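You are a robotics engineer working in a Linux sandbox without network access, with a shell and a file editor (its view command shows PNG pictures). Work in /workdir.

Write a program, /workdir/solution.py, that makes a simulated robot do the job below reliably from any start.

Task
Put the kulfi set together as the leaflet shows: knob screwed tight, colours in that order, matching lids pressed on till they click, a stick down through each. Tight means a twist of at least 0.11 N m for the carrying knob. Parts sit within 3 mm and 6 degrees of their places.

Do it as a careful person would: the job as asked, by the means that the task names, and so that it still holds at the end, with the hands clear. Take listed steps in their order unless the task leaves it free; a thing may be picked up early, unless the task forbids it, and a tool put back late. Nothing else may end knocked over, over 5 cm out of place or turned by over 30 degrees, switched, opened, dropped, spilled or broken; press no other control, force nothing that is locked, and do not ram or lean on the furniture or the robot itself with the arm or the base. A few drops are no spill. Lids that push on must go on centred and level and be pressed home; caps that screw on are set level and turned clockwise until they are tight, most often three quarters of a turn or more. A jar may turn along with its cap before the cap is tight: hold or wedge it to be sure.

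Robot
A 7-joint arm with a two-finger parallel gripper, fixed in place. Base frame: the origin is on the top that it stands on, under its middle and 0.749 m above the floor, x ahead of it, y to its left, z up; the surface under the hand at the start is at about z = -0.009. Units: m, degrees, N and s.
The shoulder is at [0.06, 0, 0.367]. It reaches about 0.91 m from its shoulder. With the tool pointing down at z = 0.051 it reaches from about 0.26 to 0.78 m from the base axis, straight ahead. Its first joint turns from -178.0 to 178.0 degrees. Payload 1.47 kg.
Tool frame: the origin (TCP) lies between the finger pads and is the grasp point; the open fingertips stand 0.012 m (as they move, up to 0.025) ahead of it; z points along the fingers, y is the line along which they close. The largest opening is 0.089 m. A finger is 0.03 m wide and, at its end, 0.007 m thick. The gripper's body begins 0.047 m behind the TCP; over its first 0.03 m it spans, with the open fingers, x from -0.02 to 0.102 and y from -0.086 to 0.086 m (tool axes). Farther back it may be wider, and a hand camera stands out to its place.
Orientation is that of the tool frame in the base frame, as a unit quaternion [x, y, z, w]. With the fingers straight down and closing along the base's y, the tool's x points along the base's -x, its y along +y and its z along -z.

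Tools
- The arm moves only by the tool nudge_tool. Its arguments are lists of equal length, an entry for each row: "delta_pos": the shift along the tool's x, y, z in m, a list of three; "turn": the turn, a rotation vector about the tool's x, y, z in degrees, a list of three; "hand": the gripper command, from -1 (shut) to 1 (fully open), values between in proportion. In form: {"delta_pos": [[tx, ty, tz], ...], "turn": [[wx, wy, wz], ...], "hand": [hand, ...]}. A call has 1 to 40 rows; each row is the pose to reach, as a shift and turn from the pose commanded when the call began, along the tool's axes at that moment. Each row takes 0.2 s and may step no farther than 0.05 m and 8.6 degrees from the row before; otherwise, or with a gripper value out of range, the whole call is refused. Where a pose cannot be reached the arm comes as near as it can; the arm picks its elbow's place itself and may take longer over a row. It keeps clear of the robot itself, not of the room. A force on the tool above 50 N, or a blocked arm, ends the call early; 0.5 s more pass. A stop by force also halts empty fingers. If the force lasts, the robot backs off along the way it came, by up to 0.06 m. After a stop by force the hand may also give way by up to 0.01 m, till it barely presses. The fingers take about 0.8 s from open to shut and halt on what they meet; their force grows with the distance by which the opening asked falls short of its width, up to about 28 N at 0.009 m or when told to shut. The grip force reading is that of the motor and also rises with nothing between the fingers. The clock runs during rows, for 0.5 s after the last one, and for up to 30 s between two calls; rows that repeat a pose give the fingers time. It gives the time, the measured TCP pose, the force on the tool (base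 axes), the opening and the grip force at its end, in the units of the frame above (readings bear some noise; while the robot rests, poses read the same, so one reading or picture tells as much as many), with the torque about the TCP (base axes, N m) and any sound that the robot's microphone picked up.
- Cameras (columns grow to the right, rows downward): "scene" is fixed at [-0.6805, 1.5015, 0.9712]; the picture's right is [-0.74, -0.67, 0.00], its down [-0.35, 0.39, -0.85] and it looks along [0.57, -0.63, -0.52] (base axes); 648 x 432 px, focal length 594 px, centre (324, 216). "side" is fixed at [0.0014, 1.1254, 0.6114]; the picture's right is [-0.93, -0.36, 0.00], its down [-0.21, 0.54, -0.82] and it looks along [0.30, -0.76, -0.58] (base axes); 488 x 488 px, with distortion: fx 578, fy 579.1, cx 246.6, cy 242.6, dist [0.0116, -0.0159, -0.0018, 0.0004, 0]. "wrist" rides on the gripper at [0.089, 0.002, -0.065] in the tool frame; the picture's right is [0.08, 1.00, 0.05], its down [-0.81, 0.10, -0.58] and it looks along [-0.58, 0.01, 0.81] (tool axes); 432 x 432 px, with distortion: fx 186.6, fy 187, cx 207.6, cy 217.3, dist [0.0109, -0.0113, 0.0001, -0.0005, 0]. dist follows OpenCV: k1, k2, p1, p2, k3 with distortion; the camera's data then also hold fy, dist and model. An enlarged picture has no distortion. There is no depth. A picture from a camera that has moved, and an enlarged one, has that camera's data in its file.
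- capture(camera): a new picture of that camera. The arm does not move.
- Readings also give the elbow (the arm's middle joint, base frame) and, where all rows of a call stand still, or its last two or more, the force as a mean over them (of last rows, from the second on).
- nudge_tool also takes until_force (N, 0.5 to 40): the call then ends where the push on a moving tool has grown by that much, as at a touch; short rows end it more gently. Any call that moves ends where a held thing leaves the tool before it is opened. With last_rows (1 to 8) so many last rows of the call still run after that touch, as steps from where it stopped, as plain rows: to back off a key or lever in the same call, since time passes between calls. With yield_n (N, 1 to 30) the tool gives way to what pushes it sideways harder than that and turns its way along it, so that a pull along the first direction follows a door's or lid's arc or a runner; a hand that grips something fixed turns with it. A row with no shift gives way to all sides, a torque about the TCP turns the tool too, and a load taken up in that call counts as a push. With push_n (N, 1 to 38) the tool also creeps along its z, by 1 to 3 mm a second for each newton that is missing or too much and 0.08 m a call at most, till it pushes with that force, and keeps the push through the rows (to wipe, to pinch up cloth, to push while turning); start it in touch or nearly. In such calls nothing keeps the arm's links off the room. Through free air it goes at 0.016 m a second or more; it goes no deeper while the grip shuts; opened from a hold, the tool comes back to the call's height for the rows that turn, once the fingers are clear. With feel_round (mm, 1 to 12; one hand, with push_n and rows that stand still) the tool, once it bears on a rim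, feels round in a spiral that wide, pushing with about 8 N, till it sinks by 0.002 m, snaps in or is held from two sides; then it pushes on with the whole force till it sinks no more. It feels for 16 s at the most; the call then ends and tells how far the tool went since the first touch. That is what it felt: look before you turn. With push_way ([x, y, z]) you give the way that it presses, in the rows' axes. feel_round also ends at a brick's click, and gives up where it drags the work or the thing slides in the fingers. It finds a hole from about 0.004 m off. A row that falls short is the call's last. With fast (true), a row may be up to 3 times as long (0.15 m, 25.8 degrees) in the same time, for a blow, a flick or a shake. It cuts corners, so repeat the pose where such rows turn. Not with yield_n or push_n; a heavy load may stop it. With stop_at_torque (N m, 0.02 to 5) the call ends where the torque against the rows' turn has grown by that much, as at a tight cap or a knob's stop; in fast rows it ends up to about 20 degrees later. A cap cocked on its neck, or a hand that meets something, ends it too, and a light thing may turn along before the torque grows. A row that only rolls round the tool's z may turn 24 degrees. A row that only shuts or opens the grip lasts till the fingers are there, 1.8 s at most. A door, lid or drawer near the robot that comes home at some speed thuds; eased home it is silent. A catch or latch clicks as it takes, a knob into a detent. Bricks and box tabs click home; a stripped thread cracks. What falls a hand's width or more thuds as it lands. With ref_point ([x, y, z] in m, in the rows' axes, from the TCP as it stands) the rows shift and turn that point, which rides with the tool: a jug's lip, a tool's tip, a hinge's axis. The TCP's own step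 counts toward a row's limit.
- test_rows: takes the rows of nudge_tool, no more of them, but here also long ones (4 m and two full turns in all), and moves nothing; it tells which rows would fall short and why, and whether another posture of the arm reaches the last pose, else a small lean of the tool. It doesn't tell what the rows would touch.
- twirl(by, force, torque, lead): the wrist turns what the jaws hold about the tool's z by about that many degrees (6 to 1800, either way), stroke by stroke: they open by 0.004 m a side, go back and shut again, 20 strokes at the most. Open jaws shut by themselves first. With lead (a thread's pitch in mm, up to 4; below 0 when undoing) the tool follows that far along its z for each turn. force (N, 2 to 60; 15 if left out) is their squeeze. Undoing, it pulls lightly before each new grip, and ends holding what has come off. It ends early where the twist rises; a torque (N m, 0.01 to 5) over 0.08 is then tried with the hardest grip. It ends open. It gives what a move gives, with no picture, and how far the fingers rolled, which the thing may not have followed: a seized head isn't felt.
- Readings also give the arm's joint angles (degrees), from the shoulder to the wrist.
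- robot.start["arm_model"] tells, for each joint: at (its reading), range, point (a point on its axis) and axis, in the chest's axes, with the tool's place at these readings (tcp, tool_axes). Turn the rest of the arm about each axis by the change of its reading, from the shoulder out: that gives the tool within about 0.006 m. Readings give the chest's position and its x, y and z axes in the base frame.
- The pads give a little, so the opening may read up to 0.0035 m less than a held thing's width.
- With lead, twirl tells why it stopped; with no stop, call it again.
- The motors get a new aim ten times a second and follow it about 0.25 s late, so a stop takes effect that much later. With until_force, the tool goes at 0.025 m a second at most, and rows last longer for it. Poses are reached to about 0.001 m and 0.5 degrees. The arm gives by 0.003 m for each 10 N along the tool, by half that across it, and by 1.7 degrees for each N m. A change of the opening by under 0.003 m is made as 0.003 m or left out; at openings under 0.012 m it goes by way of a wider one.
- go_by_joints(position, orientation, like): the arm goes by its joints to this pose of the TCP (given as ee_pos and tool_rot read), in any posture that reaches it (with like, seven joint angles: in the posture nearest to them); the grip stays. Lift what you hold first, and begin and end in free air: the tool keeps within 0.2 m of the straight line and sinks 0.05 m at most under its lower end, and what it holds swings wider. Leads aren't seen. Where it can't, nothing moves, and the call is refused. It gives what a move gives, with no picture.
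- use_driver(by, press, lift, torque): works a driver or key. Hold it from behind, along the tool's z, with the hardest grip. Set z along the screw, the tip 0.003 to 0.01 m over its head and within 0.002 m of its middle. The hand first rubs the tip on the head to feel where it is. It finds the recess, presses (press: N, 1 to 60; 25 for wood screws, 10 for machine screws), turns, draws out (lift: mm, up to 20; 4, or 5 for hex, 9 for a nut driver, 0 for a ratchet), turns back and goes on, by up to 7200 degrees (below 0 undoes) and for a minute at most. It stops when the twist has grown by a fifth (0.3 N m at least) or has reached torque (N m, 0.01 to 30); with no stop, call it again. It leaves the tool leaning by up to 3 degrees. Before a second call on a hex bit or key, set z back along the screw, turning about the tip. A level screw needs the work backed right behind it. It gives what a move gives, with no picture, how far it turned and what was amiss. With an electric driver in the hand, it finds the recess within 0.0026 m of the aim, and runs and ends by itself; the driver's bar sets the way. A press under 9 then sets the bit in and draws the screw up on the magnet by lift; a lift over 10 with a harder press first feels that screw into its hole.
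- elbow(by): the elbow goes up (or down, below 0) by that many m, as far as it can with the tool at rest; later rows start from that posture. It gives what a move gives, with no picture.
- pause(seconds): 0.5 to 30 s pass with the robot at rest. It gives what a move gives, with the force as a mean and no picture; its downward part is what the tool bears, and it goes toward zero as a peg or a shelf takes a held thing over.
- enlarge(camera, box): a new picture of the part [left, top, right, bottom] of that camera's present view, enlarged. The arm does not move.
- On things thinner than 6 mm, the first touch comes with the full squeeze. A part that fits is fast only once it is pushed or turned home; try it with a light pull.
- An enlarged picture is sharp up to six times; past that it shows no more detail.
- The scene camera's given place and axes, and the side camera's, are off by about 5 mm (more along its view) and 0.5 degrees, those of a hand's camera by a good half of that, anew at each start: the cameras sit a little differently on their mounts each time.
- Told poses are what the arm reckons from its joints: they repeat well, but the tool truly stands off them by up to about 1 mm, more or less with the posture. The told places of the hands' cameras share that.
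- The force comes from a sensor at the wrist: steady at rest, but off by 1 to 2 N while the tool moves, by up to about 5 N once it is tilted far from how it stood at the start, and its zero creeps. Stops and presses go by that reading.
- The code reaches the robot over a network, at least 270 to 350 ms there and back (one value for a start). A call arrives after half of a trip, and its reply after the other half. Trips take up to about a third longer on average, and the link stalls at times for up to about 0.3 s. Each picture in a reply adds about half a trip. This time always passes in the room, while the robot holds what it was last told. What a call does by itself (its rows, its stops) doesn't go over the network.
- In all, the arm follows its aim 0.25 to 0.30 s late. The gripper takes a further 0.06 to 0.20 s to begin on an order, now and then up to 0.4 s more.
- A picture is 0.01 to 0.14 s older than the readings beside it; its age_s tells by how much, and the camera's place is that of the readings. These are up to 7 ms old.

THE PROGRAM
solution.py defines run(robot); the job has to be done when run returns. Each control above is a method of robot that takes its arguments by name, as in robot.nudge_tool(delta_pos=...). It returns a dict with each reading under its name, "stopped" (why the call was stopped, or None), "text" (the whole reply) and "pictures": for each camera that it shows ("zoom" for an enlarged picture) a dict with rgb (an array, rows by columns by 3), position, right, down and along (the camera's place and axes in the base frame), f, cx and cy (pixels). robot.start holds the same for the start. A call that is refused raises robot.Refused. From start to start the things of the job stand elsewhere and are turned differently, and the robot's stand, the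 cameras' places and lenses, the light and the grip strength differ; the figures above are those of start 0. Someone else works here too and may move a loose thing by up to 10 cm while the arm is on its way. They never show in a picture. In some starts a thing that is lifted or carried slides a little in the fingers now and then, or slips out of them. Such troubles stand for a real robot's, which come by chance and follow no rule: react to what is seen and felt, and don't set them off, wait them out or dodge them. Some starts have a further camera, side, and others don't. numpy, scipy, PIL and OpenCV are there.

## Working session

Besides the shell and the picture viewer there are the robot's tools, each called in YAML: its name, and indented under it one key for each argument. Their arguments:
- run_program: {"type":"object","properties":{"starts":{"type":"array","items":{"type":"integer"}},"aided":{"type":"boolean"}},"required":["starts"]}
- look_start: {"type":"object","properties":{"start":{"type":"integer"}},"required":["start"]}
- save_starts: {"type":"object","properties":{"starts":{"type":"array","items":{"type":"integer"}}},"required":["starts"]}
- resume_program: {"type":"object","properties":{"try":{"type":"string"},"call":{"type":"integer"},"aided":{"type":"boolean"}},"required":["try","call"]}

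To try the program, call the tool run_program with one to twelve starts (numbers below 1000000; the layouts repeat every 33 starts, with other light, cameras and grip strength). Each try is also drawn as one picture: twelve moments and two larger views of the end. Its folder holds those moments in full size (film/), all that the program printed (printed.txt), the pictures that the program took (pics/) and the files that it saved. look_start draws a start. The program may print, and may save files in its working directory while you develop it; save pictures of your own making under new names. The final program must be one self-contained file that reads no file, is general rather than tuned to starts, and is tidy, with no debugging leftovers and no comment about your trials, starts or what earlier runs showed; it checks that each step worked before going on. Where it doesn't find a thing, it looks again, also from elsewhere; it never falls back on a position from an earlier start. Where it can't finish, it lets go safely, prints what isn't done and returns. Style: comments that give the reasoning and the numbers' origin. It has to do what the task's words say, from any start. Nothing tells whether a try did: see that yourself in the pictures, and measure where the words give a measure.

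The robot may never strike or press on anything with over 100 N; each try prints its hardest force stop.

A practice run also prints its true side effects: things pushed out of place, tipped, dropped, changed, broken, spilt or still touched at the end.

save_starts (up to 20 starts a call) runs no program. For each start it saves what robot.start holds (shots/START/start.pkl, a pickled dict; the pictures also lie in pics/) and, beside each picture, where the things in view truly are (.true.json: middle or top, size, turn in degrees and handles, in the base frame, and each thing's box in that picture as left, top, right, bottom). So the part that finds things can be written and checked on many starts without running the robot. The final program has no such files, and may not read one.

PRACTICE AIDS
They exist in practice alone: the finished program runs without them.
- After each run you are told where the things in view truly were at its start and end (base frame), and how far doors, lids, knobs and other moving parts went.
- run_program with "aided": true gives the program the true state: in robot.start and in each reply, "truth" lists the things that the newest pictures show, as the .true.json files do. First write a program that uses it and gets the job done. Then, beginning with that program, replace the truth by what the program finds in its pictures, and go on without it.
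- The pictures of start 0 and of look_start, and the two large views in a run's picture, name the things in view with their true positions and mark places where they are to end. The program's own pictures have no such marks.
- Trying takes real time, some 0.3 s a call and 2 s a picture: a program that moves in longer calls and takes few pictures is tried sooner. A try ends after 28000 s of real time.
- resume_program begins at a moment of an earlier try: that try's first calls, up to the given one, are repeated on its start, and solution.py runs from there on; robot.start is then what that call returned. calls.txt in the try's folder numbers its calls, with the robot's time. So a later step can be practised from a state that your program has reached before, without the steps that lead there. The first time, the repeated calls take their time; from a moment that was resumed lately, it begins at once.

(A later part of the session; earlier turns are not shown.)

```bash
        right = heading(self.leaflet.rot[:, 0])
        stand = replace(stand, rot=about("z", right + wrap(heading(stand.rot[:, 0]) - right, 60)), colour="black")
        rings = [Thing(RING, stand.point(ring), self.scale, colour=colour) for ring, colour in zip(RINGS, ring_colours)]
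        # A stack is the stand or a ring, with the colour that it takes, and the parts fitted on it.
        self.stacks = [[base] for base in [stand] + rings]
        self.block = None
        self.loose = []
        self.take_stock(views)

    @property
    def stand(self):
        return self.stacks[0][0]

    def colour(self, thing, spots, radius, views):
        return colour_name(tint(thing, spots, radius, views) / self.white)

    def ground(self, point):
        return level(point) + (self.table + TRAY_FLOOR) * UP

    def take_stock(self, views):
        """Find all loose parts anew."""
        self.loose, self.block = [], None
        for shape in (KNOB, MOULD, LID):
            self.notice(shape, views, self.stand.foot, 0.65)
        self.find_sticks(views, self.stand.foot, 0.55)

    def notice(self, shape, views, middle, half):
        """Add the upright parts of this shape that stand round `middle` to those known."""
        centre, radius, _ = shape.rims[0]
        for guess in spot(shape, views, self.ground(middle), half, [self.scale])[:20]:
            near = clearest(views, guess.head)
            part = fit(guess, near, 3 * MM, reach=4 * MM)
            part.colour = self.colour(part, centre, 0.75 * radius, near)
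            fits = part.match > SEEN and part.colour in (["black"] if shape is KNOB else HUES)
            on_table = abs(part.foot[2] - self.table) < 0.012 and robot_room(part.foot) > -0.02
            taken = any(norm(level(other.foot - part.foot)) < other.scale * MM * other.shape.rims[0][1]
                        for other in [self.stand] + self.loose)
            if fits and on_table and not taken:
                self.loose.append(part)

    def find_sticks(self, views, middle, half):
        """Find the block round `middle`, and the sticks that stand in it."""
        self.loose = [part for part in self.loose if part.sunk < 0]
        turns = about("z", np.arange(0, 180, 3))
        points, tangents = BLOCK.outline(500 * UP)
        top = self.scale * MM * HOLES[0, 2] * UP
        curves = [(self.scale * MM * points @ turn.T, tangents @ turn.T) for turn in turns]
        blocks = [fit(Thing(BLOCK, place - top, self.scale, turns[k]), clearest(views, place), 3 * MM, (0, 0, 2),
                      reach=4 * MM) for place, k in Plan(views, self.ground(middle) + top, half).find(curves)[:4]]
        block = max(blocks, key=lambda thing: thing.match, default=None)
        if block is None or block.match < SEEN:
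            return
        self.block = block
        # The holes let the sticks lean by up to 4 degrees.
        leans = about("x", np.arange(-4, 4.1, 0.3))[:, None] @ about("y", np.arange(-4, 4.1, 0.3))
        leans = leans[angle_between(leans[..., 2], UP) < 4]
        for waist in block.point(HOLES - HOLE_DEPTH / 3 * UP):
            near = clearest(views, waist + 0.07 * UP)
            feet = waist - self.scale * MM * HOLE_DEPTH * 2 / 3 * leans[..., 2]
            stick = best_pose(Thing(STICK, feet[0], self.scale, sunk=HOLE_DEPTH), near, feet, leans)
            stick = fit(stick, near, (0.7 * MM, 0.7 * MM, 0.3 * MM), 1, pivot=waist, reach=1.5 * MM)
            if stick.match > GLIMPSED:
                self.loose.append(stick)

    def follow_stand(self, views):
        """Find the stand again, with all that is on it: somebody may have moved it."""
        stand, mark = self.stand, self.stacks[0][-1]
        tops = [[part for part in stack if part.shape is not STICK][-1] for stack in self.stacks]
        rims = [(stand.local(top.point(centre)), radius, part)
                for top in tops for centre, radius, part in top.shape.rims[:4] if centre[2] > top.sunk]
        whole = replace(stand, shape=Shape("set", rims))
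        found = [whole]
        for guess in spot(mark.shape, views, mark.foot, 0.25, [self.scale])[:5]:
            near = clearest(views, guess.head)
            foot = stand.foot + guess.foot - mark.foot
            guess = best_pose(replace(whole, foot=foot), near, foot, about("z", np.arange(-30, 30)) @ stand.rot)
            found.append(fit(guess, near, (3 * MM, 3 * MM, 0), (0, 0, 2), reach=4 * MM))
        whole = max(found[1:], key=lambda thing: thing.match, default=None)
        if whole is None or whole.match < GLIMPSED:
            raise Setback("the stand is not in sight")
        for stack in self.stacks:
            stack[:] = [part.moved(whole.foot - stand.foot, whole.rot @ stand.rot.T, stand.foot) for part in stack]

    def obstacles(self, but):
        """Points on the upper edges of whatever stands on the table."""
        things = sum(self.stacks, self.loose) + [self.block]
        return np.concatenate([thing.rim_points() for thing in things if thing not in (None, *but)])

    def room(self, points):
        """How far points are from the leaflet, and from the wall, 0.17 m or more behind its foot."""
        x, _, front = np.moveaxis(MM * self.leaflet.local(points), -1, 0)
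        leaflet = np.max([front, abs(x) - 0.21, points[..., 2] - self.leaflet.point((0, 305, 0))[2]], axis=0)
        wall = 0.17 - (points - self.leaflet.foot) @ unit(level(self.leaflet.rot[:, 1]))
        return np.minimum(leaflet, wall)
E
cat > src/g_plan.py <<'E'
# ------------------------------------------------------------------------------------- planning

CRUISE = 0.21           # the hand and its load travel above this; the sticks reach 0.175 m
FINGER_ROOM = 0.010     # the fingers open this much wider than the part
YAWS = np.arange(-180.0, 180, 10)
LEANS = np.arange(-30.0, 21, 5)     # with more, the fingers hide the seat from the camera


def hand_boxes(gap):
    """Boxes (box, axis, low or high) in the tool frame that hold the hand, from pictures of it."""
    g = gap / MM / 2
    # From and to, in mm: x, y, and the height over the fingertips.
    finger = [(-15, 15, g, g + 7.5, 0, 42), (-8, 8, g, g + 15, 11, 42), (-15, 15, g, g + 28, 42, 52),
              (-15, 15, g, g + 39, 52, 63), (-15, 15, g, g + 50, 63, 90)]
    body = [(-28, 28, -54, 54, 66, 100), (-39, 39, -54, 54, 100, 230), (-62, -36, -20, 20, 100, 150)]
    camera = [(70, 112, -14, 14, 76, 115), (35, 80, -14, 14, 105, 160)]
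    boxes = MM * np.concatenate([finger, np.multiply(finger, (1, 1, -1, -1, 1, 1)), body, camera]).reshape(-1, 3, 2)
    boxes[:, 2] = finger_reach(gap) - boxes[:, 2]
    return np.sort(boxes)


def hand_corners(gap):
    return np.array([corner for box in hand_boxes(gap) for corner in itertools.product(*box)])


def placed(points, pos, rot):
    """Points of the tool frame in the base frame, for one pose or many."""
    return pos[..., None, :] + points @ inverse(rot)


def hand_room(pos, rot, gap, points):
    """How far the hand stays from these points, up to 0.02 m."""
    boxes = hand_boxes(gap).astype(np.float32)
    points = points[norm(points - pos.reshape(-1, 3).mean(axis=0) - 0.15 * UP) < 0.23]
    local = ((points - pos[..., None, :]) @ rot).astype(np.float32)
    room = np.full(local.shape[:-2], 0.02)
    for low, high in inverse(boxes):
        x, y, z = np.moveaxis(np.maximum(low - local, local - high), -1, 0)
        room = np.minimum(room, np.maximum(np.maximum(x, y), z).min(axis=-1, initial=1))
    return room


def grip_pose(part, yaw, lean):
    """The TCP and tool axes at which the pads hold `part`, for one yaw and lean or many."""
    handling = HANDLING[part.shape]
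    rot = swing(UP, part.axis) @ tool_axes(yaw, lean)
    tips = part.point(handling.tips * UP)
    if part.shape is LID:       # the fingertips' lower corners have to stay off the lid's top
        tips = tips + 0.015 * abs(rot[..., 0] @ part.axis)[..., None] * part.axis
    return tips - finger_reach(part.scale * MM * handling.width) * rot[..., 2], rot


def open_gap(part):
    return part.scale * MM * HANDLING[part.shape].width + FINGER_ROOM


@dataclass
class Route:
    """The hand's way down to a part or a seat."""
    grip: np.ndarray        # the TCP at the bottom,
    hover: np.ndarray       # where it looks from,
    gate: np.ndarray        # and at cruising height
    rot: np.ndarray
    joints: np.ndarray      # at the gate
    yaw: float
    lean: float


class Routes:
    """The routes to one place, by yaw, lean and family of postures, and what each costs."""

    def __init__(self, planner, part, leans, setting):
        handling = HANDLING[part.shape]
        self.leans = np.array(leans)
        grip, self.rot = grip_pose(part, YAWS[:, None], self.leans)
        if setting:     # from 65 mm over its mouth, the part leaves the seat in sight
            hover = grip + MM * (handling.entry + 65) * UP
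        else:           # low parts are lifted along the fingers, which leads away from the plate
            hover = grip + MM * handling.lift * (-self.rot[..., 2] if part.shape in (KNOB, LID) else UP)
        # At cruising height the arm reaches less far out.
        out = level(hover - SHOULDER)
        gate = hover + (np.clip(norm(out), 0, 0.66) - norm(out))[..., None] * unit(out)
        gate[..., 2] = np.maximum(CRUISE + norm(grip - part.foot), hover[..., 2])
        self.places = np.array([grip, hover, gate])

        strains, joints = easiest(self.places, self.rot)
        self.joints = joints[2]
        room = np.min([planner.room(grip + share * (hover - grip), self.rot, part) for share in (0, 0.4)], axis=0)
        self.cost = strains.max(axis=0) + effort(joints[:-1], joints[1:]).sum(axis=0) + 0.6 * abs(WRIST_SIDE)
        self.cost += (4 * np.maximum(1 - room / 0.012, 0) ** 2 + UNFIT * (room < 0))[..., None]
        for route in planner.failed:
            alike = (norm(grip - route.grip) < 0.02) & (angle_between(self.rot[..., 0], route.rot[:, 0]) < 25)
            self.cost[alike, family(route.joints)] += 3

    def route(self, yaw, lean, kin):
        return Route(*self.places[:, yaw, lean], self.rot[yaw, lean], self.joints[yaw, lean, kin],
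                     YAWS[yaw], self.leans[lean])


class Planner:
    """Chooses how the hand comes at the parts."""

    def __init__(self, scene, arm):
        self.scene, self.arm = scene, arm
        self.failed = []        # routes that did not work; others are preferred to them

    def room(self, pos, rot, part):
        """How far the hand stays from everything but `part`, when it is opened for that part."""
        gap = open_gap(part)
        things = hand_room(pos, rot, gap, np.concatenate([self.scene.obstacles([part]), ROBOT_EDGES]))
        corners = placed(hand_corners(gap), pos, rot)
        return np.minimum(things, self.scene.room(corners).min(axis=-1) - 0.01)

    def route(self, part, leans, setting=False, seat=None, roll=None):
        """The easiest route to `part`, or for `setting` it down there.

        A part keeps its lean in the fingers, so with a `seat` the lean has to suit that too.  With
        `roll`, the last joint is to stand near that angle.
        """
        routes = Routes(self, part, leans, setting)
        cost = routes.cost + effort(self.arm.joints, routes.joints) + abs(routes.leans[:, None]) / 10
        if seat is not None:
            onward = Routes(self, seat, leans, True).cost.min(axis=0)
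            cost += (onward[:, None] + 1.2 * abs(WRIST_SIDE[:, None] - WRIST_SIDE)).min(axis=-1)
        if roll is not None:
            cost += np.nan_to_num((routes.joints[..., 6] - roll) / 20) ** 2
        if cost.min() >= UNFIT:
            raise Setback(f"the hand finds no way to the {part.shape.name}")
        return routes.route(*np.unravel_index(cost.argmin(), cost.shape))
E
cat > src/h_job.py <<'E'
# ------------------------------------------------------------------------------------------ job

class Unseen(Setback):
    """Something is not where it was last seen."""


class Job:
    """The leaflet's steps, one after the other."""

    def __init__(self, robot):
        self.arm = Arm(robot)
        self.camera = Camera(robot, self.arm)
        self.scene = self.planner = None
        self.route = None       # the way that the hand last came down, while it is down
        self.held = None        # the part in the fingers, in the tool frame

    # ---- getting about

    def room(self, points):
        """How far points are within the space that is free for travelling."""
        if self.scene is None:      # the leaflet and the wall begin beyond this radius
            around = 0.47 - norm(level(points - SHOULDER))
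        else:
            around = self.scene.room(points) - 0.03
        return np.min([around, robot_room(points) - 0.01, points[..., 2] - (CRUISE - 0.02)], axis=0)

    def travel(self, joints):
        self.rise()
        load = [self.held.rim_points()[::6]] if self.held else []
        self.arm.travel(joints, np.concatenate([hand_corners(self.arm.gap)] + load), self.room)

    def approach(self, route):
        """Travel to a route's gate and come down to hover."""
        try:
            self.travel(route.joints)
            if not self.arm.reaches([route.hover, route.grip - 0.005 * UP], route.rot):
                raise Setback("the way down is out of reach")
            self.route = route
            self.arm.move(route.hover, step=0.02, still=2)
        except Setback:
            self.planner.failed.append(route)
            raise

    def hover(self):
        """Go back up to the height from which the hand looks."""
        arm, way = self.arm, self.route.hover - self.route.grip
        if arm.aim[2] < self.route.hover[2] - MM:
            arm.move(arm.aim + way * (self.route.hover[2] - arm.aim[2]) / way[2], step=0.012, still=2)

    def rise(self):
        """Go back up to cruising height by the way that the hand came."""
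        if self.route:
            self.hover()
            route, self.route = self.route, None
            self.arm.move(route.gate, route.rot, step=0.025)

    # ---- looking

    def go_to_look(self, pos, rot):
        """Go to the first of these poses that suits the arm; tells whether that worked."""
        cost, joints = easiest(pos, rot)
        cost += effort(self.arm.joints, joints) + 3 * abs(WRIST_SIDE) + np.arange(len(pos))[:, None]
        try:
            if cost.min() < UNFIT:
                self.travel(joints[np.unravel_index(cost.argmin(), cost.shape)])
                self.arm.rest()
        except Slipped:
            raise
        except Setback:
            return False
        return cost.min() < UNFIT

    def sweep(self, bearings):
        """Pictures of the table from high up, a near and a far one at each of these bearings."""
        self.rise()
        views = []
        if abs(heading(self.arm.pos - SHOULDER) - bearings[0]) > abs(heading(self.arm.pos - SHOULDER) - bearings[-1]):
            bearings = bearings[::-1]
        for bearing in bearings:
            # Held sideways, the camera sees from the robot's foot out to the arm's reach.
            rot = about("z", bearing) @ about("y", -10) @ tool_axes(90, 18)
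            eyes = level(SHOULDER) + 0.37 * toward(bearing) + np.outer([0.53, 0.49], UP)
            if self.go_to_look(eyes - rot @ self.camera.place, rot):
                for outward in (-9, 31):
                    views.append(self.camera.zoom(eyes[0] - about("z", bearing) @ about("y", -outward) @ UP, 0.45))
        return views

    def circle_stand(self, stand):
        """Pictures of the stand from all round, at two leans and several distances."""
        middle, views = stand.point(45 * UP), []
        for yaw, lean, distance in ((-130, 18, 0.36), (-75, 0, 0.26), (0, 0, 0.3), (75, 0, 0.26), (130, 18, 0.36)):
            rot = tool_axes(heading(middle - SHOULDER) + yaw, lean)
            places = [self.camera.standpoint(middle, rot, distance + more) for more in (0, 0.05, 0.1, 0.15)]
            if self.go_to_look(np.array(places), rot):
                views.append(self.camera.zoom(middle, 0.11))
        if len(views) < 4:
            raise Setback("the stand could not be viewed from all round")
        return views

    def study(self):
        """Find the stand, calibrate the camera on it, read the leaflet and find the parts."""
        self.arm.move(level(self.arm.pos) + 0.42 * UP)      # well above the leaflet
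        for offset in (0, 8, -8, 4):
            try:
                views = self.sweep(SWEEP + offset)
                stand = find_stand(views, np.array([0.2, 0, 0]), 0.6, np.arange(0.88, 1.13, 0.015))
                stand, mount_error = calibrate(stand, self.circle_stand(stand))
                for view in views:
                    view.correct(mount_error)
                self.scene = Scene(stand, views)
            except Setback as setback:
                trouble = setback
            else:
                self.camera.mount_error = mount_error
                self.planner = Planner(self.scene, self.arm)
                return
        raise trouble

    def look_round(self, attempt):
        """Find the stand and the loose parts again, from other places at each attempt."""
        bearings = SWEEP + wrap(9 * attempt, 23)
        views = self.sweep(bearings[abs(bearings - heading(self.scene.stand.foot - SHOULDER)) < 100])
        self.scene.follow_stand(views)
        self.scene.take_stock(views)

    def measure(self, thing):
        """A thing on the stand as a close picture shows it, with its plainest rim in the right place."""
        view = self.camera.zoom(thing.head, thing.scale * MM * thing.shape.rims[0][1] + 0.02)
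        seen = fit_widely(thing, [view], 4, shift=(1.5 * MM, 1.5 * MM, MM), turn=1, pivot=thing.head, reach=4 * MM)
        if seen.match < GLIMPSED or norm(level(seen.head - thing.head)) > 5 * MM:
            raise Unseen(f"the {thing.shape.name} is not at its place on the stand")
        return seen

    def recheck(self, part):
        """A loose part as it shows from the hovering hand, which also notices new neighbours."""
        scene = self.scene
        if part.sunk > 0:
            scene.find_sticks([self.camera.zoom(scene.block.point(80 * UP), 0.1)], scene.block.foot, 0.15)
            for seen in scene.loose:
                if norm(seen.foot - part.foot) < 8 * MM:
                    return seen
        else:
            view = self.camera.zoom(part.head, 0.08)
            seen = fit_widely(part, [view], 4, shift=3 * MM, reach=6 * MM)
            scene.loose.remove(part)
            if seen.match > SEEN and norm(level(seen.foot - part.foot)) < 8 * MM:
                scene.loose.append(seen)
                scene.notice(part.shape, [view], part.foot, 0.13)
                return seen
        raise Unseen(f"the {part.shape.name} is no longer where it was")

    def measure_held(self):
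        """See how the part sits in the fingers: it can slide and turn between the flat pads."""
        arm, part = self.arm, self.carried()
        points = part.rim_points()
        view = self.camera.zoom(points.mean(axis=0), norm(points - points.mean(axis=0)).max() + 0.008)
        seen = fit_widely(part, [view], 10, shift=(2 * MM, 0.5 * MM, 2 * MM), turn=(0.5, 3, 0.5), axes=arm.rot,
                          pivot=part.point(HANDLING[part.shape].tips * UP), reach=4 * MM)
        if seen.match > GLIMPSED:
            self.held = seen.moved(-arm.pos, arm.rot.T, arm.pos)

    def carried(self):
        """The held part in the base frame."""
        return self.held.moved(self.arm.pos, self.arm.rot)

    # ---- handling

    def grip(self, part):
        """Come down round a part from hovering, and close the fingers on it."""
        arm, route, handling = self.arm, self.route, HANDLING[part.shape]
        pos, rot = grip_pose(part, route.yaw, route.lean)
        if self.planner.room(pos, rot, part) < -MM:
            raise Setback(f"something now stands beside the {part.shape.name}")
        arm.move(pos + 0.05 * unit(route.hover - route.grip), rot, step=0.02)
        if arm.feel(pos, force=5, step=0.005):
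            self.planner.failed.append(route)
            raise Setback(f"the fingers met something on the way to the {part.shape.name}")
        self.close(part)
        self.held = replace(part, sunk=-1).moved(-arm.pos, arm.rot.T, arm.pos)

    def close(self, part):
        arm, handling = self.arm, HANDLING[part.shape]
        width = part.scale * MM * handling.width
        arm.set_gap(max(width - MM * handling.squeeze, 0))
        if abs(arm.opening - width) > 3 * MM:
            arm.set_gap(open_gap(part))
            raise Setback(f"the fingers missed the {part.shape.name}")
        arm.held_width = arm.opening

    def let_go(self):
        part, self.held = self.held, None
        self.arm.set_gap(open_gap(part))

    def fetch(self, seat):
        """Pick up a part that suits this seat; the nearest first, which frees the way to the rest."""
        parts = [part for part in self.scene.loose if (part.shape, part.colour) == (seat.shape, seat.colour)]
        trouble = Unseen(f"no {describe(seat)} is in sight")
        for part in sorted(parts, key=lambda part: norm(part.foot - SHOULDER)):
            try:
                route = self.planner.route(part, LEANS, seat=seat)
                break
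            except Setback as setback:
                trouble = Unseen(setback)
        else:
            raise trouble
        self.rise()
        self.arm.set_gap(open_gap(part))
        self.approach(route)
        part = self.recheck(part)
        self.grip(part)
        self.scene.loose.remove(part)

    def lower(self, seat, offset):
        """Set the held part down on its seat, upright; tells whether it went in all the way."""
        arm, handling, part = self.arm, HANDLING[seat.shape], self.carried()
        turn = swing(part.axis, UP)
        home = seat.foot + offset + turn @ (arm.pos - part.foot)
        mouth = home + seat.scale * MM * handling.entry * UP
        arm.move(mouth + 0.015 * UP, turn @ arm.rot, step=0.015)
        # Friction leaves the arm a little off its aim, and alike all the way down.
        arm.move(mouth + 0.005 * UP, step=0.004)
        lag = level(arm.aim - arm.pos)
        if handling.entry > 20:
            if arm.feel(mouth + lag - 0.008 * UP) or arm.feel(home + lag + 0.008 * UP, force=5, step=0.005):
                return False
        arm.feel(home + lag - 0.004 * UP, step=0.001)
        return self.carried().foot[2] < seat.foot[2] + 2.5 * MM

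    def set_down(self, stack):
        """Carry the held part to the top of a stack and seat it there."""
        arm, shape = self.arm, self.held.shape
        lean = np.degrees(np.arctan2(self.held.axis[0], -self.held.axis[2]))
        self.approach(self.planner.route(seat_on(stack, shape), [lean], setting=True))
        # Where a part stops high, it is looked at again, and then tried round about the aim.
        around = toward(np.array([0, 180, 60, 240, 120, 300]) + self.route.yaw)
        for offsets in ([0 * UP], [0 * UP, *around], [0 * UP, *(1.9 * around @ about("z", 30))]):
            self.hover()
            self.measure_held()
            seat = seat_on(stack[:-1] + [self.measure(stack[-1])], shape)
            self.free_force = arm.force
            for offset in offsets:
                if self.lower(seat, 1.2 * MM * HANDLING[shape].play * offset):
                    return seat
        self.planner.failed.append(self.route)
        raise Setback(f"the {shape.name} does not go into its seat")

    def press(self):
        """Press the held lid down till it snaps.  Push fits take up to 35 N."""
        arm = self.arm
        for _ in range(25):
            push = arm.force - self.free_force
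            if "snap" in arm.heard or push[2] > 41:
                break
            # The arm yields sideways as it presses; following that force keeps the stand in place.
            arm.move(arm.aim - 1.5 * MM * UP + 0.15 * MM * level(push), still=2)
        arm.move(arm.aim + 0.3 * MM * push[2] * UP)
        return "snap" in arm.heard

    def screw(self, knob):
        """Turn the knob down by half turns, then tighten it."""
        arm = self.arm
        self.approach(self.planner.route(knob, [0], roll=-90))
        self.grip(replace(knob, foot=knob.foot + level(self.measure(knob).head - knob.head)))
        for _ in range(20):     # the thread has six turns of 1 mm
            slack = arm.moment[2]
            if arm.roll(180, advance=0.5 * MM, stop_at_torque=0.06):
                break
            arm.set_gap(open_gap(knob))
            arm.roll(-180)
            self.close(knob)
        for _ in range(25):
            arm.roll(2, still=2)
            if arm.moment[2] - slack > TIGHT:
                return True
        return False

    def fit_part(self, stack, shape):
        """Fetch a part, fit it on the stack, and see that it sits there."""
        if stack[-1].shape is not shape:
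            if not self.held:
                self.fetch(seat_on(stack, shape))
            self.arm.heard = ""
            seat = self.set_down(stack)
            if shape is LID and not self.press():
                raise Setback("the lid did not snap")
            self.let_go()
            stack.append(seat)
        if shape is KNOB:
            tight = self.screw(stack[-1])
            self.let_go()
            if not tight:
                raise Setback("the knob does not get tight")
        self.hover()
        self.measure(stack[-1])

    def persist(self, stack, shape):
        lost = False
        for attempt in range(1, 7):
            try:
                if lost:
                    self.look_round(attempt)
                return self.fit_part(stack, shape)
            except Setback as setback:
                trouble, lost = setback, isinstance(setback, (Unseen, Slipped))
                print(f"{shape.name}: {setback}")
                if isinstance(setback, Slipped):
                    self.held = None
        raise trouble

    def steps(self):
        """The leaflet's steps as (stack, shape of the part that goes on it)."""
        centre, *rings = self.scene.stacks
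        rings.sort(key=lambda stack: norm(stack[0].foot - SHOULDER))
        by_step = sorted(rings, key=lambda stack: self.scene.step_colours.index(stack[0].colour))
        return ([(centre, KNOB)] + [(ring, MOULD) for ring in by_step]
                + [(ring, LID) for ring in rings[::-1]] + [(ring, STICK) for ring in rings])


SWEEP = np.arange(-130, 101, 23)
TIGHT = 0.2


def describe(part):
    return f"{part.colour} {part.shape.name}".strip()


def seat_on(stack, shape):
    """A part of this shape as it sits when it has just been set on the stack."""
    handling, carrier = HANDLING[shape], stack[-1]
    foot = carrier.point((handling.seat + handling.entry) * UP) - carrier.scale * MM * handling.entry * UP
    return Thing(shape, foot, carrier.scale, colour="" if shape is STICK else stack[0].colour,
                 sunk=handling.entry if shape in (MOULD, STICK) else -1)


def run(robot):
    job = Job(robot)
    job.study()
    for stack, shape in job.steps():
        job.persist(stack, shape)
    job.rise()
E
python3 - <<'E'
s=open('/workdir/src/b_arm.py').read()
s=s.replace('''POLE = np.array([-0.101, 0.166, 0])
''','''POLE = np.array([-0.101, 0.166, 0])
COLUMN_RADIUS = 0.063
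PLATE_CORNERS = np.array([(-0.14, -0.135, 0.1), (0.138, -0.135, 0.1), (0.138, 0.215, 0.1), (-0.14, 0.215, 0.1)])
ROBOT_EDGES = np.concatenate(
    [*np.linspace(PLATE_CORNERS, np.roll(PLATE_CORNERS, 1, axis=0), 30)]
    + [level(SHOULDER) + z * UP + COLUMN_RADIUS * toward(np.arange(-150, 151, 15)) for z in np.arange(0.12, 0.43, 0.03)])
''')
s=s.replace('''def pole_room(''','''def robot_room(points):
    """How far points are from the robot's plate, pole and column."""
    plate = np.maximum(PLATE_LOW - points, points - PLATE_HIGH).max(axis=-1)
    column = np.maximum(norm(level(points - SHOULDER)) - COLUMN_RADIUS, points[..., 2] - 0.43)
    return np.min([plate, column, norm(level(points) - POLE) - 0.04], axis=0)


def pole_room(''')
open('/workdir/src/b_arm.py','w').write(s)
E
cat > dev/debug_tail.py <<'E'


# ======== debug
import time as _time, pickle as _pickle, traceback as _tb, os as _os
np.set_printoptions(precision=1, suppress=True, linewidth=200)
_LOG = open('log.txt', 'w'); _REC = []; _S = {'n': 0, 't': 0, 't0': _time.time()}
def log(*a): print(f"[{_S['n']} {_S['t']:.0f}s]", *a, file=_LOG, flush=True)
class _Spy:
    def __init__(s, r): s.r = r; s.start = r.start; s.Refused = r.Refused
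    def __getattr__(s, k):
        def f(**kw):
            try: R = getattr(s.r, k)(**kw)
            except s.r.Refused as e: log('REFUSED', k, e, np.round(kw.get('like', 0))); raise
            _S['n'] += 1; _S['t'] = R.get('t', _S['t'])
            if R.get('heard'): log('heard', R['heard'])
            if R.get('stopped') and 'asked' not in R['stopped'] or 'out of reach' in R['text'] or 'fall short' in R['text']: log('TEXT', k, R['text'][:600].replace('\n', ' | '))
            return R
        return f
def _show(t): return f"{describe(t)} {t.foot*1000} tilt {angle_between(t.axis, UP):.1f} m {t.match:.2f}"
def _wrap(cls, name, after=None, before=None):
    g = getattr(cls, name)
    def f(s, *a, **k):
        if before: log(name + '>', before(s, *a, **k))
        r = g(s, *a, **k)
        if after: log(name, after(s, r, *a, **k))
        return r
    setattr(cls, name, f)
def _pic(v): return dict(rgb=v.rgb, f=v.focal, cx=v.centre[0]+.5, cy=v.centre[1]+.5, position=v.told_eye, right=v.told_axes[:,0], down=v.told_axes[:,1], along=v.told_axes[:,2], mount=v.mount_error)
def _th(t): return dict(vars(t), shape=t.shape.name)
_fw = fit_widely
def fit_widely(guess, views, tries, **k):
    r = _fw(guess, views, tries, **k); who = _tb.extract_stack()[-2].name
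    if who != 'find_stand':
        ax = k.get('axes', _S['job'].arm.rot)
        log(f'  #{len(_REC)}', who, _show(r), 'd(tool)', (r.head - guess.head) @ ax * 1000, 'turn', rotation_vector(r.rot @ guess.rot.T) @ ax)
        _REC.append(dict(who=who, guess=_th(guess), seen=_th(r), view=_pic(views[0]), k=k, pos=_S['job'].arm.pos, rot=_S['job'].arm.rot, gap=_S['job'].arm.opening))
    return r
_wrap(Job, 'study', lambda s, r: f"{_show(s.scene.stand)} s {s.scene.scale:.3f} mount {s.camera.mount_error*[1000,1000,1000,10,10,10]} {s.scene.step_colours}")
_wrap(Scene, 'take_stock', lambda s, r, v: _REC.append(dict(who='stock', views=[_pic(x) for x in v], stacks=[[_th(t) for t in k] for k in s.stacks], white=s.white, leaflet=_th(s.leaflet))) or f'#{len(_REC)-1}' + ''.join('\n      ' + _show(t) for t in s.loose))
_wrap(Scene, 'follow_stand', lambda s, r, v: _show(s.stand))
_wrap(Job, 'approach', lambda s, r, R: f"at {s.arm.joints.round()}", lambda s, R: f"grip {R.grip*1000} yaw {wrap(R.yaw-heading(R.grip-SHOULDER)):.0f} lean {R.lean:.0f} q {R.joints.round()}")
_wrap(Job, 'recheck', lambda s, r, p: _show(r))
_wrap(Job, 'grip', lambda s, r, p: f"opening {s.arm.opening*1000:.1f} of {p.scale*HANDLING[p.shape].width:.1f} held {s.held.foot*1000} F {s.arm.force} q {s.arm.joints.round()}")
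_wrap(Job, 'lower', lambda s, r, seat, o: f"{r} off {o*1000} foot-seat {(s.carried().foot-seat.foot)*1000} F {s.arm.force-s.free_force} q {s.arm.joints.round()}")
_wrap(Job, 'press', lambda s, r: f"{r} F {s.arm.force-s.free_force} max {_S.pop('F', 0)}", lambda s: _S.pop('F', 0) is None or '')
_wrap(Job, 'screw', lambda s, r, k: f"{r} M {s.arm.moment*100} F {s.arm.force} z {s.arm.pos*1000}")
_wrap(Job, 'persist', None, lambda s, k, sh: f"======== {k[0].colour} {sh.name} r {norm(level(k[0].foot-SHOULDER)):.3f} real {_time.time()-_S['t0']:.0f}")
_rd = Arm.read
def _read(s, R):
    _rd(s, R)
    if norm(s.force) > norm(_S.get('F', np.zeros(3))): _S['F'] = s.force
Arm.read = _read
_ji = Job.__init__
def _init(s, r): _S['job'] = s; _ji(s, r)
Job.__init__ = _init
_run = run; _print = print
def print(*a, **k):
    _print(*a, **k)
    if 'file' not in k: log('PRINT', *a)
def run(robot):
    try: _run(_Spy(robot))
    except Exception: print(_tb.format_exc()[-700:])
    finally: _pickle.dump(_REC, open('rec.pkl', 'wb')); log('end real', _time.time() - _S['t0'])
E
cat > dev/mk.sh <<'E'
#!/bin/bash
cd /workdir
python3 - "$@" <<'P'
import glob,sys
s='\n\n'.join(open(f).read() for f in sorted(glob.glob('src/*.py')))
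for f in sys.argv[1:]: s+=open(f'dev/{f}_tail.py').read()
compile(s,'solution.py','exec'); open('solution.py','w').write(s); print(len(s.splitlines()),'lines')
P
E
chmod +x dev/mk.sh; dev/mk.sh debug; cd dev; cat > v7.py <<'E'
from ld import *
exec(src())
class A: joints=np.array([30,0,0,110,0,70,0.])
for k in KS:
    D=data(k); t=time.time(); V=[View(p,np.zeros(6)) for t_,p in D['views'] if t_=='sweep']; W=[View(p,np.zeros(6)) for t_,p in D['views'] if t_=='stand']
    stand = find_stand(V, np.array([0.2, 0, 0]), 0.6, np.arange(0.88, 1.13, 0.015)); m0=stand.match
    stand,me=calibrate(stand,W)
    for v in V: v.correct(me)
    S=Scene(stand,V); print(k,round(m0,2),stand.foot,me,S.step_colours,[sum(p.shape is s for p in S.loose) for s in (KNOB,MOULD,LID,STICK)],round(time.time()-t,1))
    if k in (33,52,53):
      J=Job.__new__(Job); J.scene=S; P=Planner(S,A); t=time.time()
      for stack,shape in J.steps():
        seat=seat_on(stack,shape)
        try: part=min([p for p in S.loose if (p.shape,p.colour)==(shape,seat.colour)],key=lambda p:norm(p.foot-SHOULDER))
        except ValueError: continue
        a=P.route(part,LEANS,seat=seat); ra=P.room(a.grip,a.rot,part); A.joints=a.joints; S.loose.remove(part); b=P.route(seat,[a.lean],True); A.joints=b.joints
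        print('  ',describe(seat),a.lean,*[f"| r {norm(level(x.grip-SHOULDER)):.2f} y {wrap(x.yaw-heading(x.grip-SHOULDER)):.0f} {x.joints.astype(int)} {r*1000:.0f}" for x,r in ((a,ra),(b,P.room(b.grip,b.rot,seat)))]); stack.append(seat)
      print(time.time()-t)
E
python3 v7.py
```

```text
1436 lines
33 0.74 [ 0.291   0.3601 -0.008 ] [ 0.0002  0.001   0.0023  0.2686  0.369  -0.2544] ['yellow', 'pink', 'green'] [1, 6, 6, 6] 16.4
   black knob -5.0 | r 0.35 y -12 [ 28 -13   3 142   2  55  10] 20 | r 0.43 y 23 [ 35   1  22 127  -2  56 -20] 18
   yellow mould 0.0 | r 0.56 y 21 [ 75  16   3  96  -1  66 -20] 20 | r 0.37 y 16 [ 40 -19  12 137   4  61 -20] 18
   yellow mould 0.0 | r 0.60 y 21 [ 67  25   1  83   0  70 -20] 20 | r 0.49 y 20 [ 54   4   5 113   0  62 -20] 20
   pink mould 0.0 | r 0.69 y 48 [ 75  41  -6  59   4  79 -50] 17 | r 0.42 y 111 [  57   -8   -8  127   -1   60 -110] 15
   pink mould 15.0 | r 0.76 y 5 [ 81  26  -9  87   7  51 -10] 20 | r 0.44 y -56 [ 20 -15  48 131  -2  50  60] 17
   green mould 0.0 | r 0.68 y -61 [94 41 -4 59  3 79 60] 20 | r 0.38 y -54 [ 49 -16  13 134   4  61  50] 4
   green mould 0.0 | r 0.70 y -48 [74 41  6 59 -4 79 50] 20 | r 0.48 y -42 [104   3 -52 115   2  62  40] 4
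   yellow lid -20.0 | r 0.18 y -1 [  0 -31   1 156   0  74   0] 19 | r 0.50 y 0 [59 25  0 93  0 80  0] 5
   green lid -10.0 | r 0.24 y 1 [ 10 -31  -1 157  -1  64   0] 13 | r 0.48 y -22 [ 43  14   7 111   1  64  20] 6
   pink lid -10.0 | r 0.22 y -18 [ 57 -36 -12 159  -4  65  20] 18 | r 0.45 y -35 [ 56   7   6 119   5  61  30] 6
   pink lid -5.0 | r 0.27 y -12 [ 20 -29   0 157   1  57  10] 17 | r 0.42 y 11 [ 28   0  20 129  -1  55 -10] 6
   green lid -5.0 | r 0.27 y -27 [ 48 -29 -13 156  -5  57  30] 20 | r 0.38 y 146 [  72  -13   -7  146   -6   43 -140] 6
   yellow lid 0.0 | r 0.32 y 144 [  15  -22   -8  152   -4   49 -140] 20 | r 0.37 y 116 [  37  -13   16  144    5   48 -120] 6
   stick -5.0 | r 0.68 y 127 [  72   39  -15   57    7   81 -130] 19 | r 0.37 y 156 [  64  -25   -8  136   -6   64 -150] 18
   stick -5.0 | r 0.70 y 139 [  64   37   -5   58    2   80 -140] 19 | r 0.38 y -33 [ 56 -14   4 125   3  73  30] 18
   stick 5.0 | r 0.72 y -6 [62 35  7 63 -8 76 10] 16 | r 0.42 y -9 [ 51 -14  -1 127  -1  62  10] 18
   stick 10.0 | r 0.73 y 7 [ 63  30  -2  72   4  68 -10] 20 | r 0.44 y -16 [ 73 -13  -6 128  -5  55  20] 17
   stick 15.0 | r 0.75 y -17 [65 26  2 80 -4 59 20] 13 | r 0.47 y 8 [ 53 -11  -2 128   2  48 -10] 16
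   stick 15.0 | r 0.76 y 6 [ 62  23   0  85   6  54 -10] 20 | r 0.48 y 0 [ 62  -9  -2 126   0  48   0] 16
16.068837642669678
36 0.72 [ 0.2586 -0.4145 -0.0086] [ 0.001  -0.0004  0.0003  0.2226  0.2262 -0.3356] ['yellow', 'pink', 'green'] [1, 6, 6, 6] 17.3
40 0.72 [ 0.179   0.2373 -0.0041] [-0.0007  0.001   0.0012  0.1539  0.194  -0.0297] ['green', 'yellow', 'pink'] [1, 6, 6, 6] 17.9
45 0.74 [ 0.298  -0.3673 -0.0016] [-0.0018 -0.0003 -0.0024  0.0783 -0.0383 -0.3467] ['green', 'yellow', 'pink'] [1, 6, 6, 6] 17.7
48 0.5 [ 0.2804  0.0418 -0.0086] [-0.0007 -0.0017 -0.0065  0.2278 -0.0048  0.3227] ['green', 'pink', 'yellow'] [1, 6, 6, 6] 16.7
52 0.65 [ 0.2857  0.1677 -0.0003] [ 0.0041  0.0034  0.0011 -0.0945  0.1591 -0.0807] ['green', 'yellow', 'pink'] [1, 6, 6, 6] 16.8
   black knob -30.0 | r 0.14 y 26 [ -7 -30 -23 154 -14  83   0] 10 | r 0.28 y -74 [ 78 -37 -61 150  -5  62  70] 18
   green mould -5.0 | r 0.48 y -24 [ 87   6 -25 110   5  68  20] 16 | r 0.24 y 33 [ 29 -43   0 153  -2  73 -30] 11
   green mould 0.0 | r 0.57 y 35 [ 49  21  19  92  -7  67 -30] 20 | r 0.33 y 26 [ 34 -27   8 144   4  62 -30] 18
   yellow mould 0.0 | r 0.39 y 29 [ 65 -14   5 134   1  60 -30] 20 | r 0.27 y 121 [  50  -40   -1  152    0   67 -120] 14
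   yellow mould 0.0 | r 0.54 y 124 [  59   15   18  100   -5   65 -120] 20 | r 0.30 y 145 [  35  -33   -8  148   -5   64 -140] 14
   pink mould 0.0 | r 0.40 y 142 [  67  -12   -9  132   -2   60 -140] 20 | r 0.22 y -21 [ -68   34  131  138  153  -67 -120] 3
   pink mould -5.0 | r 0.43 y 38 [ 40  -7  51 122   2  65 -40] 20 | r 0.34 y -14 [ 24 -20   7 137   3  67  10] 4
   pink lid -10.0 | r 0.23 y 15 [-12 -40 -38 156 -25  70  10] 20 | r 0.34 y 26 [ 41 -10  -5 140  -5  59 -20] 6
   green lid -10.0 | r 0.23 y -13 [ -8 -34 -20 157  -9  64  20] 20 | r 0.33 y -14 [ 36 -12   5 142   3  60  10] 6
   yellow lid -30.0 | r 0.13 y 1 [ -9 -29   0 155   0  83   0] 20 | r 0.31 y 5 [-51   3  78 128  -4  81   0] 5
   yellow lid -5.0 | r 0.28 y 2 [-17 -30 -23 155 -13  58  10] 19 | r 0.28 y 11 [ 48 -29   1 156   0  57 -10] 6
   green lid -5.0 | r 0.30 y 12 [-20 -22  -1 151  -1  55 -10] 20 | r 0.24 y 4 [ 31 -37  -5 162  -4  60   0] 6
   pink lid -10.0 | r 0.34 y 15 [-23  -9  -9 139  -4  60 -10] 20 | r 0.23 y -11 [ 42 -36  -2 160   0  65  10] 6
   stick -10.0 | r 0.49 y -30 [20 10 29 98  0 79 30] 11 | r 0.23 y -1 [ 39 -41   1 145   0  86   0] 17
   stick -15.0 | r 0.51 y 156 [  65   -2   -9  118   -7   52 -150] 12 | r 0.25 y 4 [ 33 -32  -5 139  -2  87   0] 16
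   stick -5.0 | r 0.51 y 42 [ 51   9  -2  99  -2  74 -40] 20 | r 0.28 y 1 [ 50 -35  -1 142   0  78   0] 17
   stick 0.0 | r 0.54 y -2 [ 75  12 -24  98   3  69   0] 14 | r 0.30 y 5 [ 35 -35  -8 142  -4  72   0] 18
   stick 0.0 | r 0.54 y 12 [ 44  12  15  96  -3  70 -10] 13 | r 0.33 y 6 [ 34 -29   8 138   4  70 -10] 18
   stick 0.0 | r 0.57 y 145 [  36   21   23   85   -7   76 -140] 20 | r 0.34 y 136 [  23  -26    8  136    3   69 -140] 18
15.86838150024414
53 0.71 [ 0.2477  0.1076 -0.0019] [ 0.002   0.0011  0.0066 -0.0287 -0.1687  0.1707] ['pink', 'green', 'yellow'] [1, 6, 6, 6] 18.4
   black knob -20.0 | r 0.24 y -3 [-24 -18   6 146   2  72   0] 20 | r 0.22 y 0 [ 30 -26   0 152   0  73   0] 19
   pink mould 0.0 | r 0.33 y -34 [ 43 -28   9 143   4  64  30] 20 | r 0.20 y -121 [ 75 -36 -40 141 155 -69 -20] 17
   pink mould -5.0 | r 0.37 y 23 [103 -15  -5 132  -3  67 -20] 20 | r 0.25 y 6 [ 35 -40   7 150   4  74 -10] 11
   green mould 0.0 | r 0.27 y 5 [ 66 -41   6 152   4  69 -10] 20 | r 0.18 y -48 [112 -40 -38 144 154 -71 -90] 13
   green mould -5.0 | r 0.46 y 85 [ 89   0 -11 118  -5  63 -80] 20 | r 0.26 y 2 [ 22 -37  -3 148  -2  73   0] 11
   yellow mould 0.0 | r 0.37 y -0 [ 69 -18   0 135   0  62   0] 20 | r 0.15 y 3 [  96  -50  -33  150  153  -76 -130] 4
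   yellow mould -5.0 | r 0.41 y 155 [  96  -13   -8  132   -5   56 -150] 20 | r 0.29 y -1 [ 28 -32   2 145   1  71   0] 5
   yellow lid -5.0 | r 0.32 y 25 [ -8 -19  -4 148  -4  55 -20] 15 | r 0.29 y -1 [ 28 -26   2 154   1  57   0] 6
   green lid -15.0 | r 0.19 y 7 [ -7 -38 -26 158 -15  73  10] 18 | r 0.27 y 12 [ 15 -21   3 149  -1  67 -10] 6
   pink lid -5.0 | r 0.31 y -12 [-60 -19   1 148   1  55  10] 20 | r 0.25 y -14 [ 38 -34   4 160   4  59  10] 6
   pink lid 0.0 | r 0.35 y -5 [ -8 -17 -15 147  -6  49  10] 20 | r 0.20 y -151 [ 76 -30 -47 150 152 -54  10] 7
   green lid 0.0 | r 0.25 y 31 [  44  -48  -67  144  131  -68 -150] 20 | r 0.18 y 2 [ 112  -34  -45  152  150  -56 -140] 7
   yellow lid 0.0 | r 0.41 y -1 [  99  -32 -121  103  148  -62 -150] 20 | r 0.15 y 3 [  83  -39  -35  159  154  -57 -140] 7
   stick 0.0 | r 0.41 y -15 [   6   26   69   92  152  -77 -140] 17 | r 0.15 y 3 [  86  -46  -27  142  160  -80 -140] 20
   stick -20.0 | r 0.44 y 19 [ 83  10 -33  97   0  92 -20] 14 | r 0.19 y 2 [ 51 -39  -2 141  -1  97   0] 16
   stick 10.0 | r 0.44 y 10 [ 61 -15  -1 128   0  56 -10] 12 | r 0.20 y 179 [  56  -56  -29  144  -19   97 -150] 19
   stick 5.0 | r 0.46 y -17 [ 67  -7  -8 118  -4  62  20] 16 | r 0.25 y 156 [  57  -41  -11  143   -5   82 -150] 20
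   stick -5.0 | r 0.48 y -23 [ 56   5   4 101   3  77  20] 13 | r 0.26 y 2 [ 22 -38  -3 141  -2  81   0] 20
   stick 0.0 | r 0.51 y 0 [ 41   6  18 101   0  72   0] 20 | r 0.29 y -1 [ 28 -38   1 142   1  75   0] 20
16.02927255630493
61 0.65 [ 0.269   0.1963 -0.0019] [ 0.0037  0.002   0.0006 -0.2565 -0.0628  0.3058] ['pink', 'green', 'yellow'] [1, 6, 6, 6] 18.7
```

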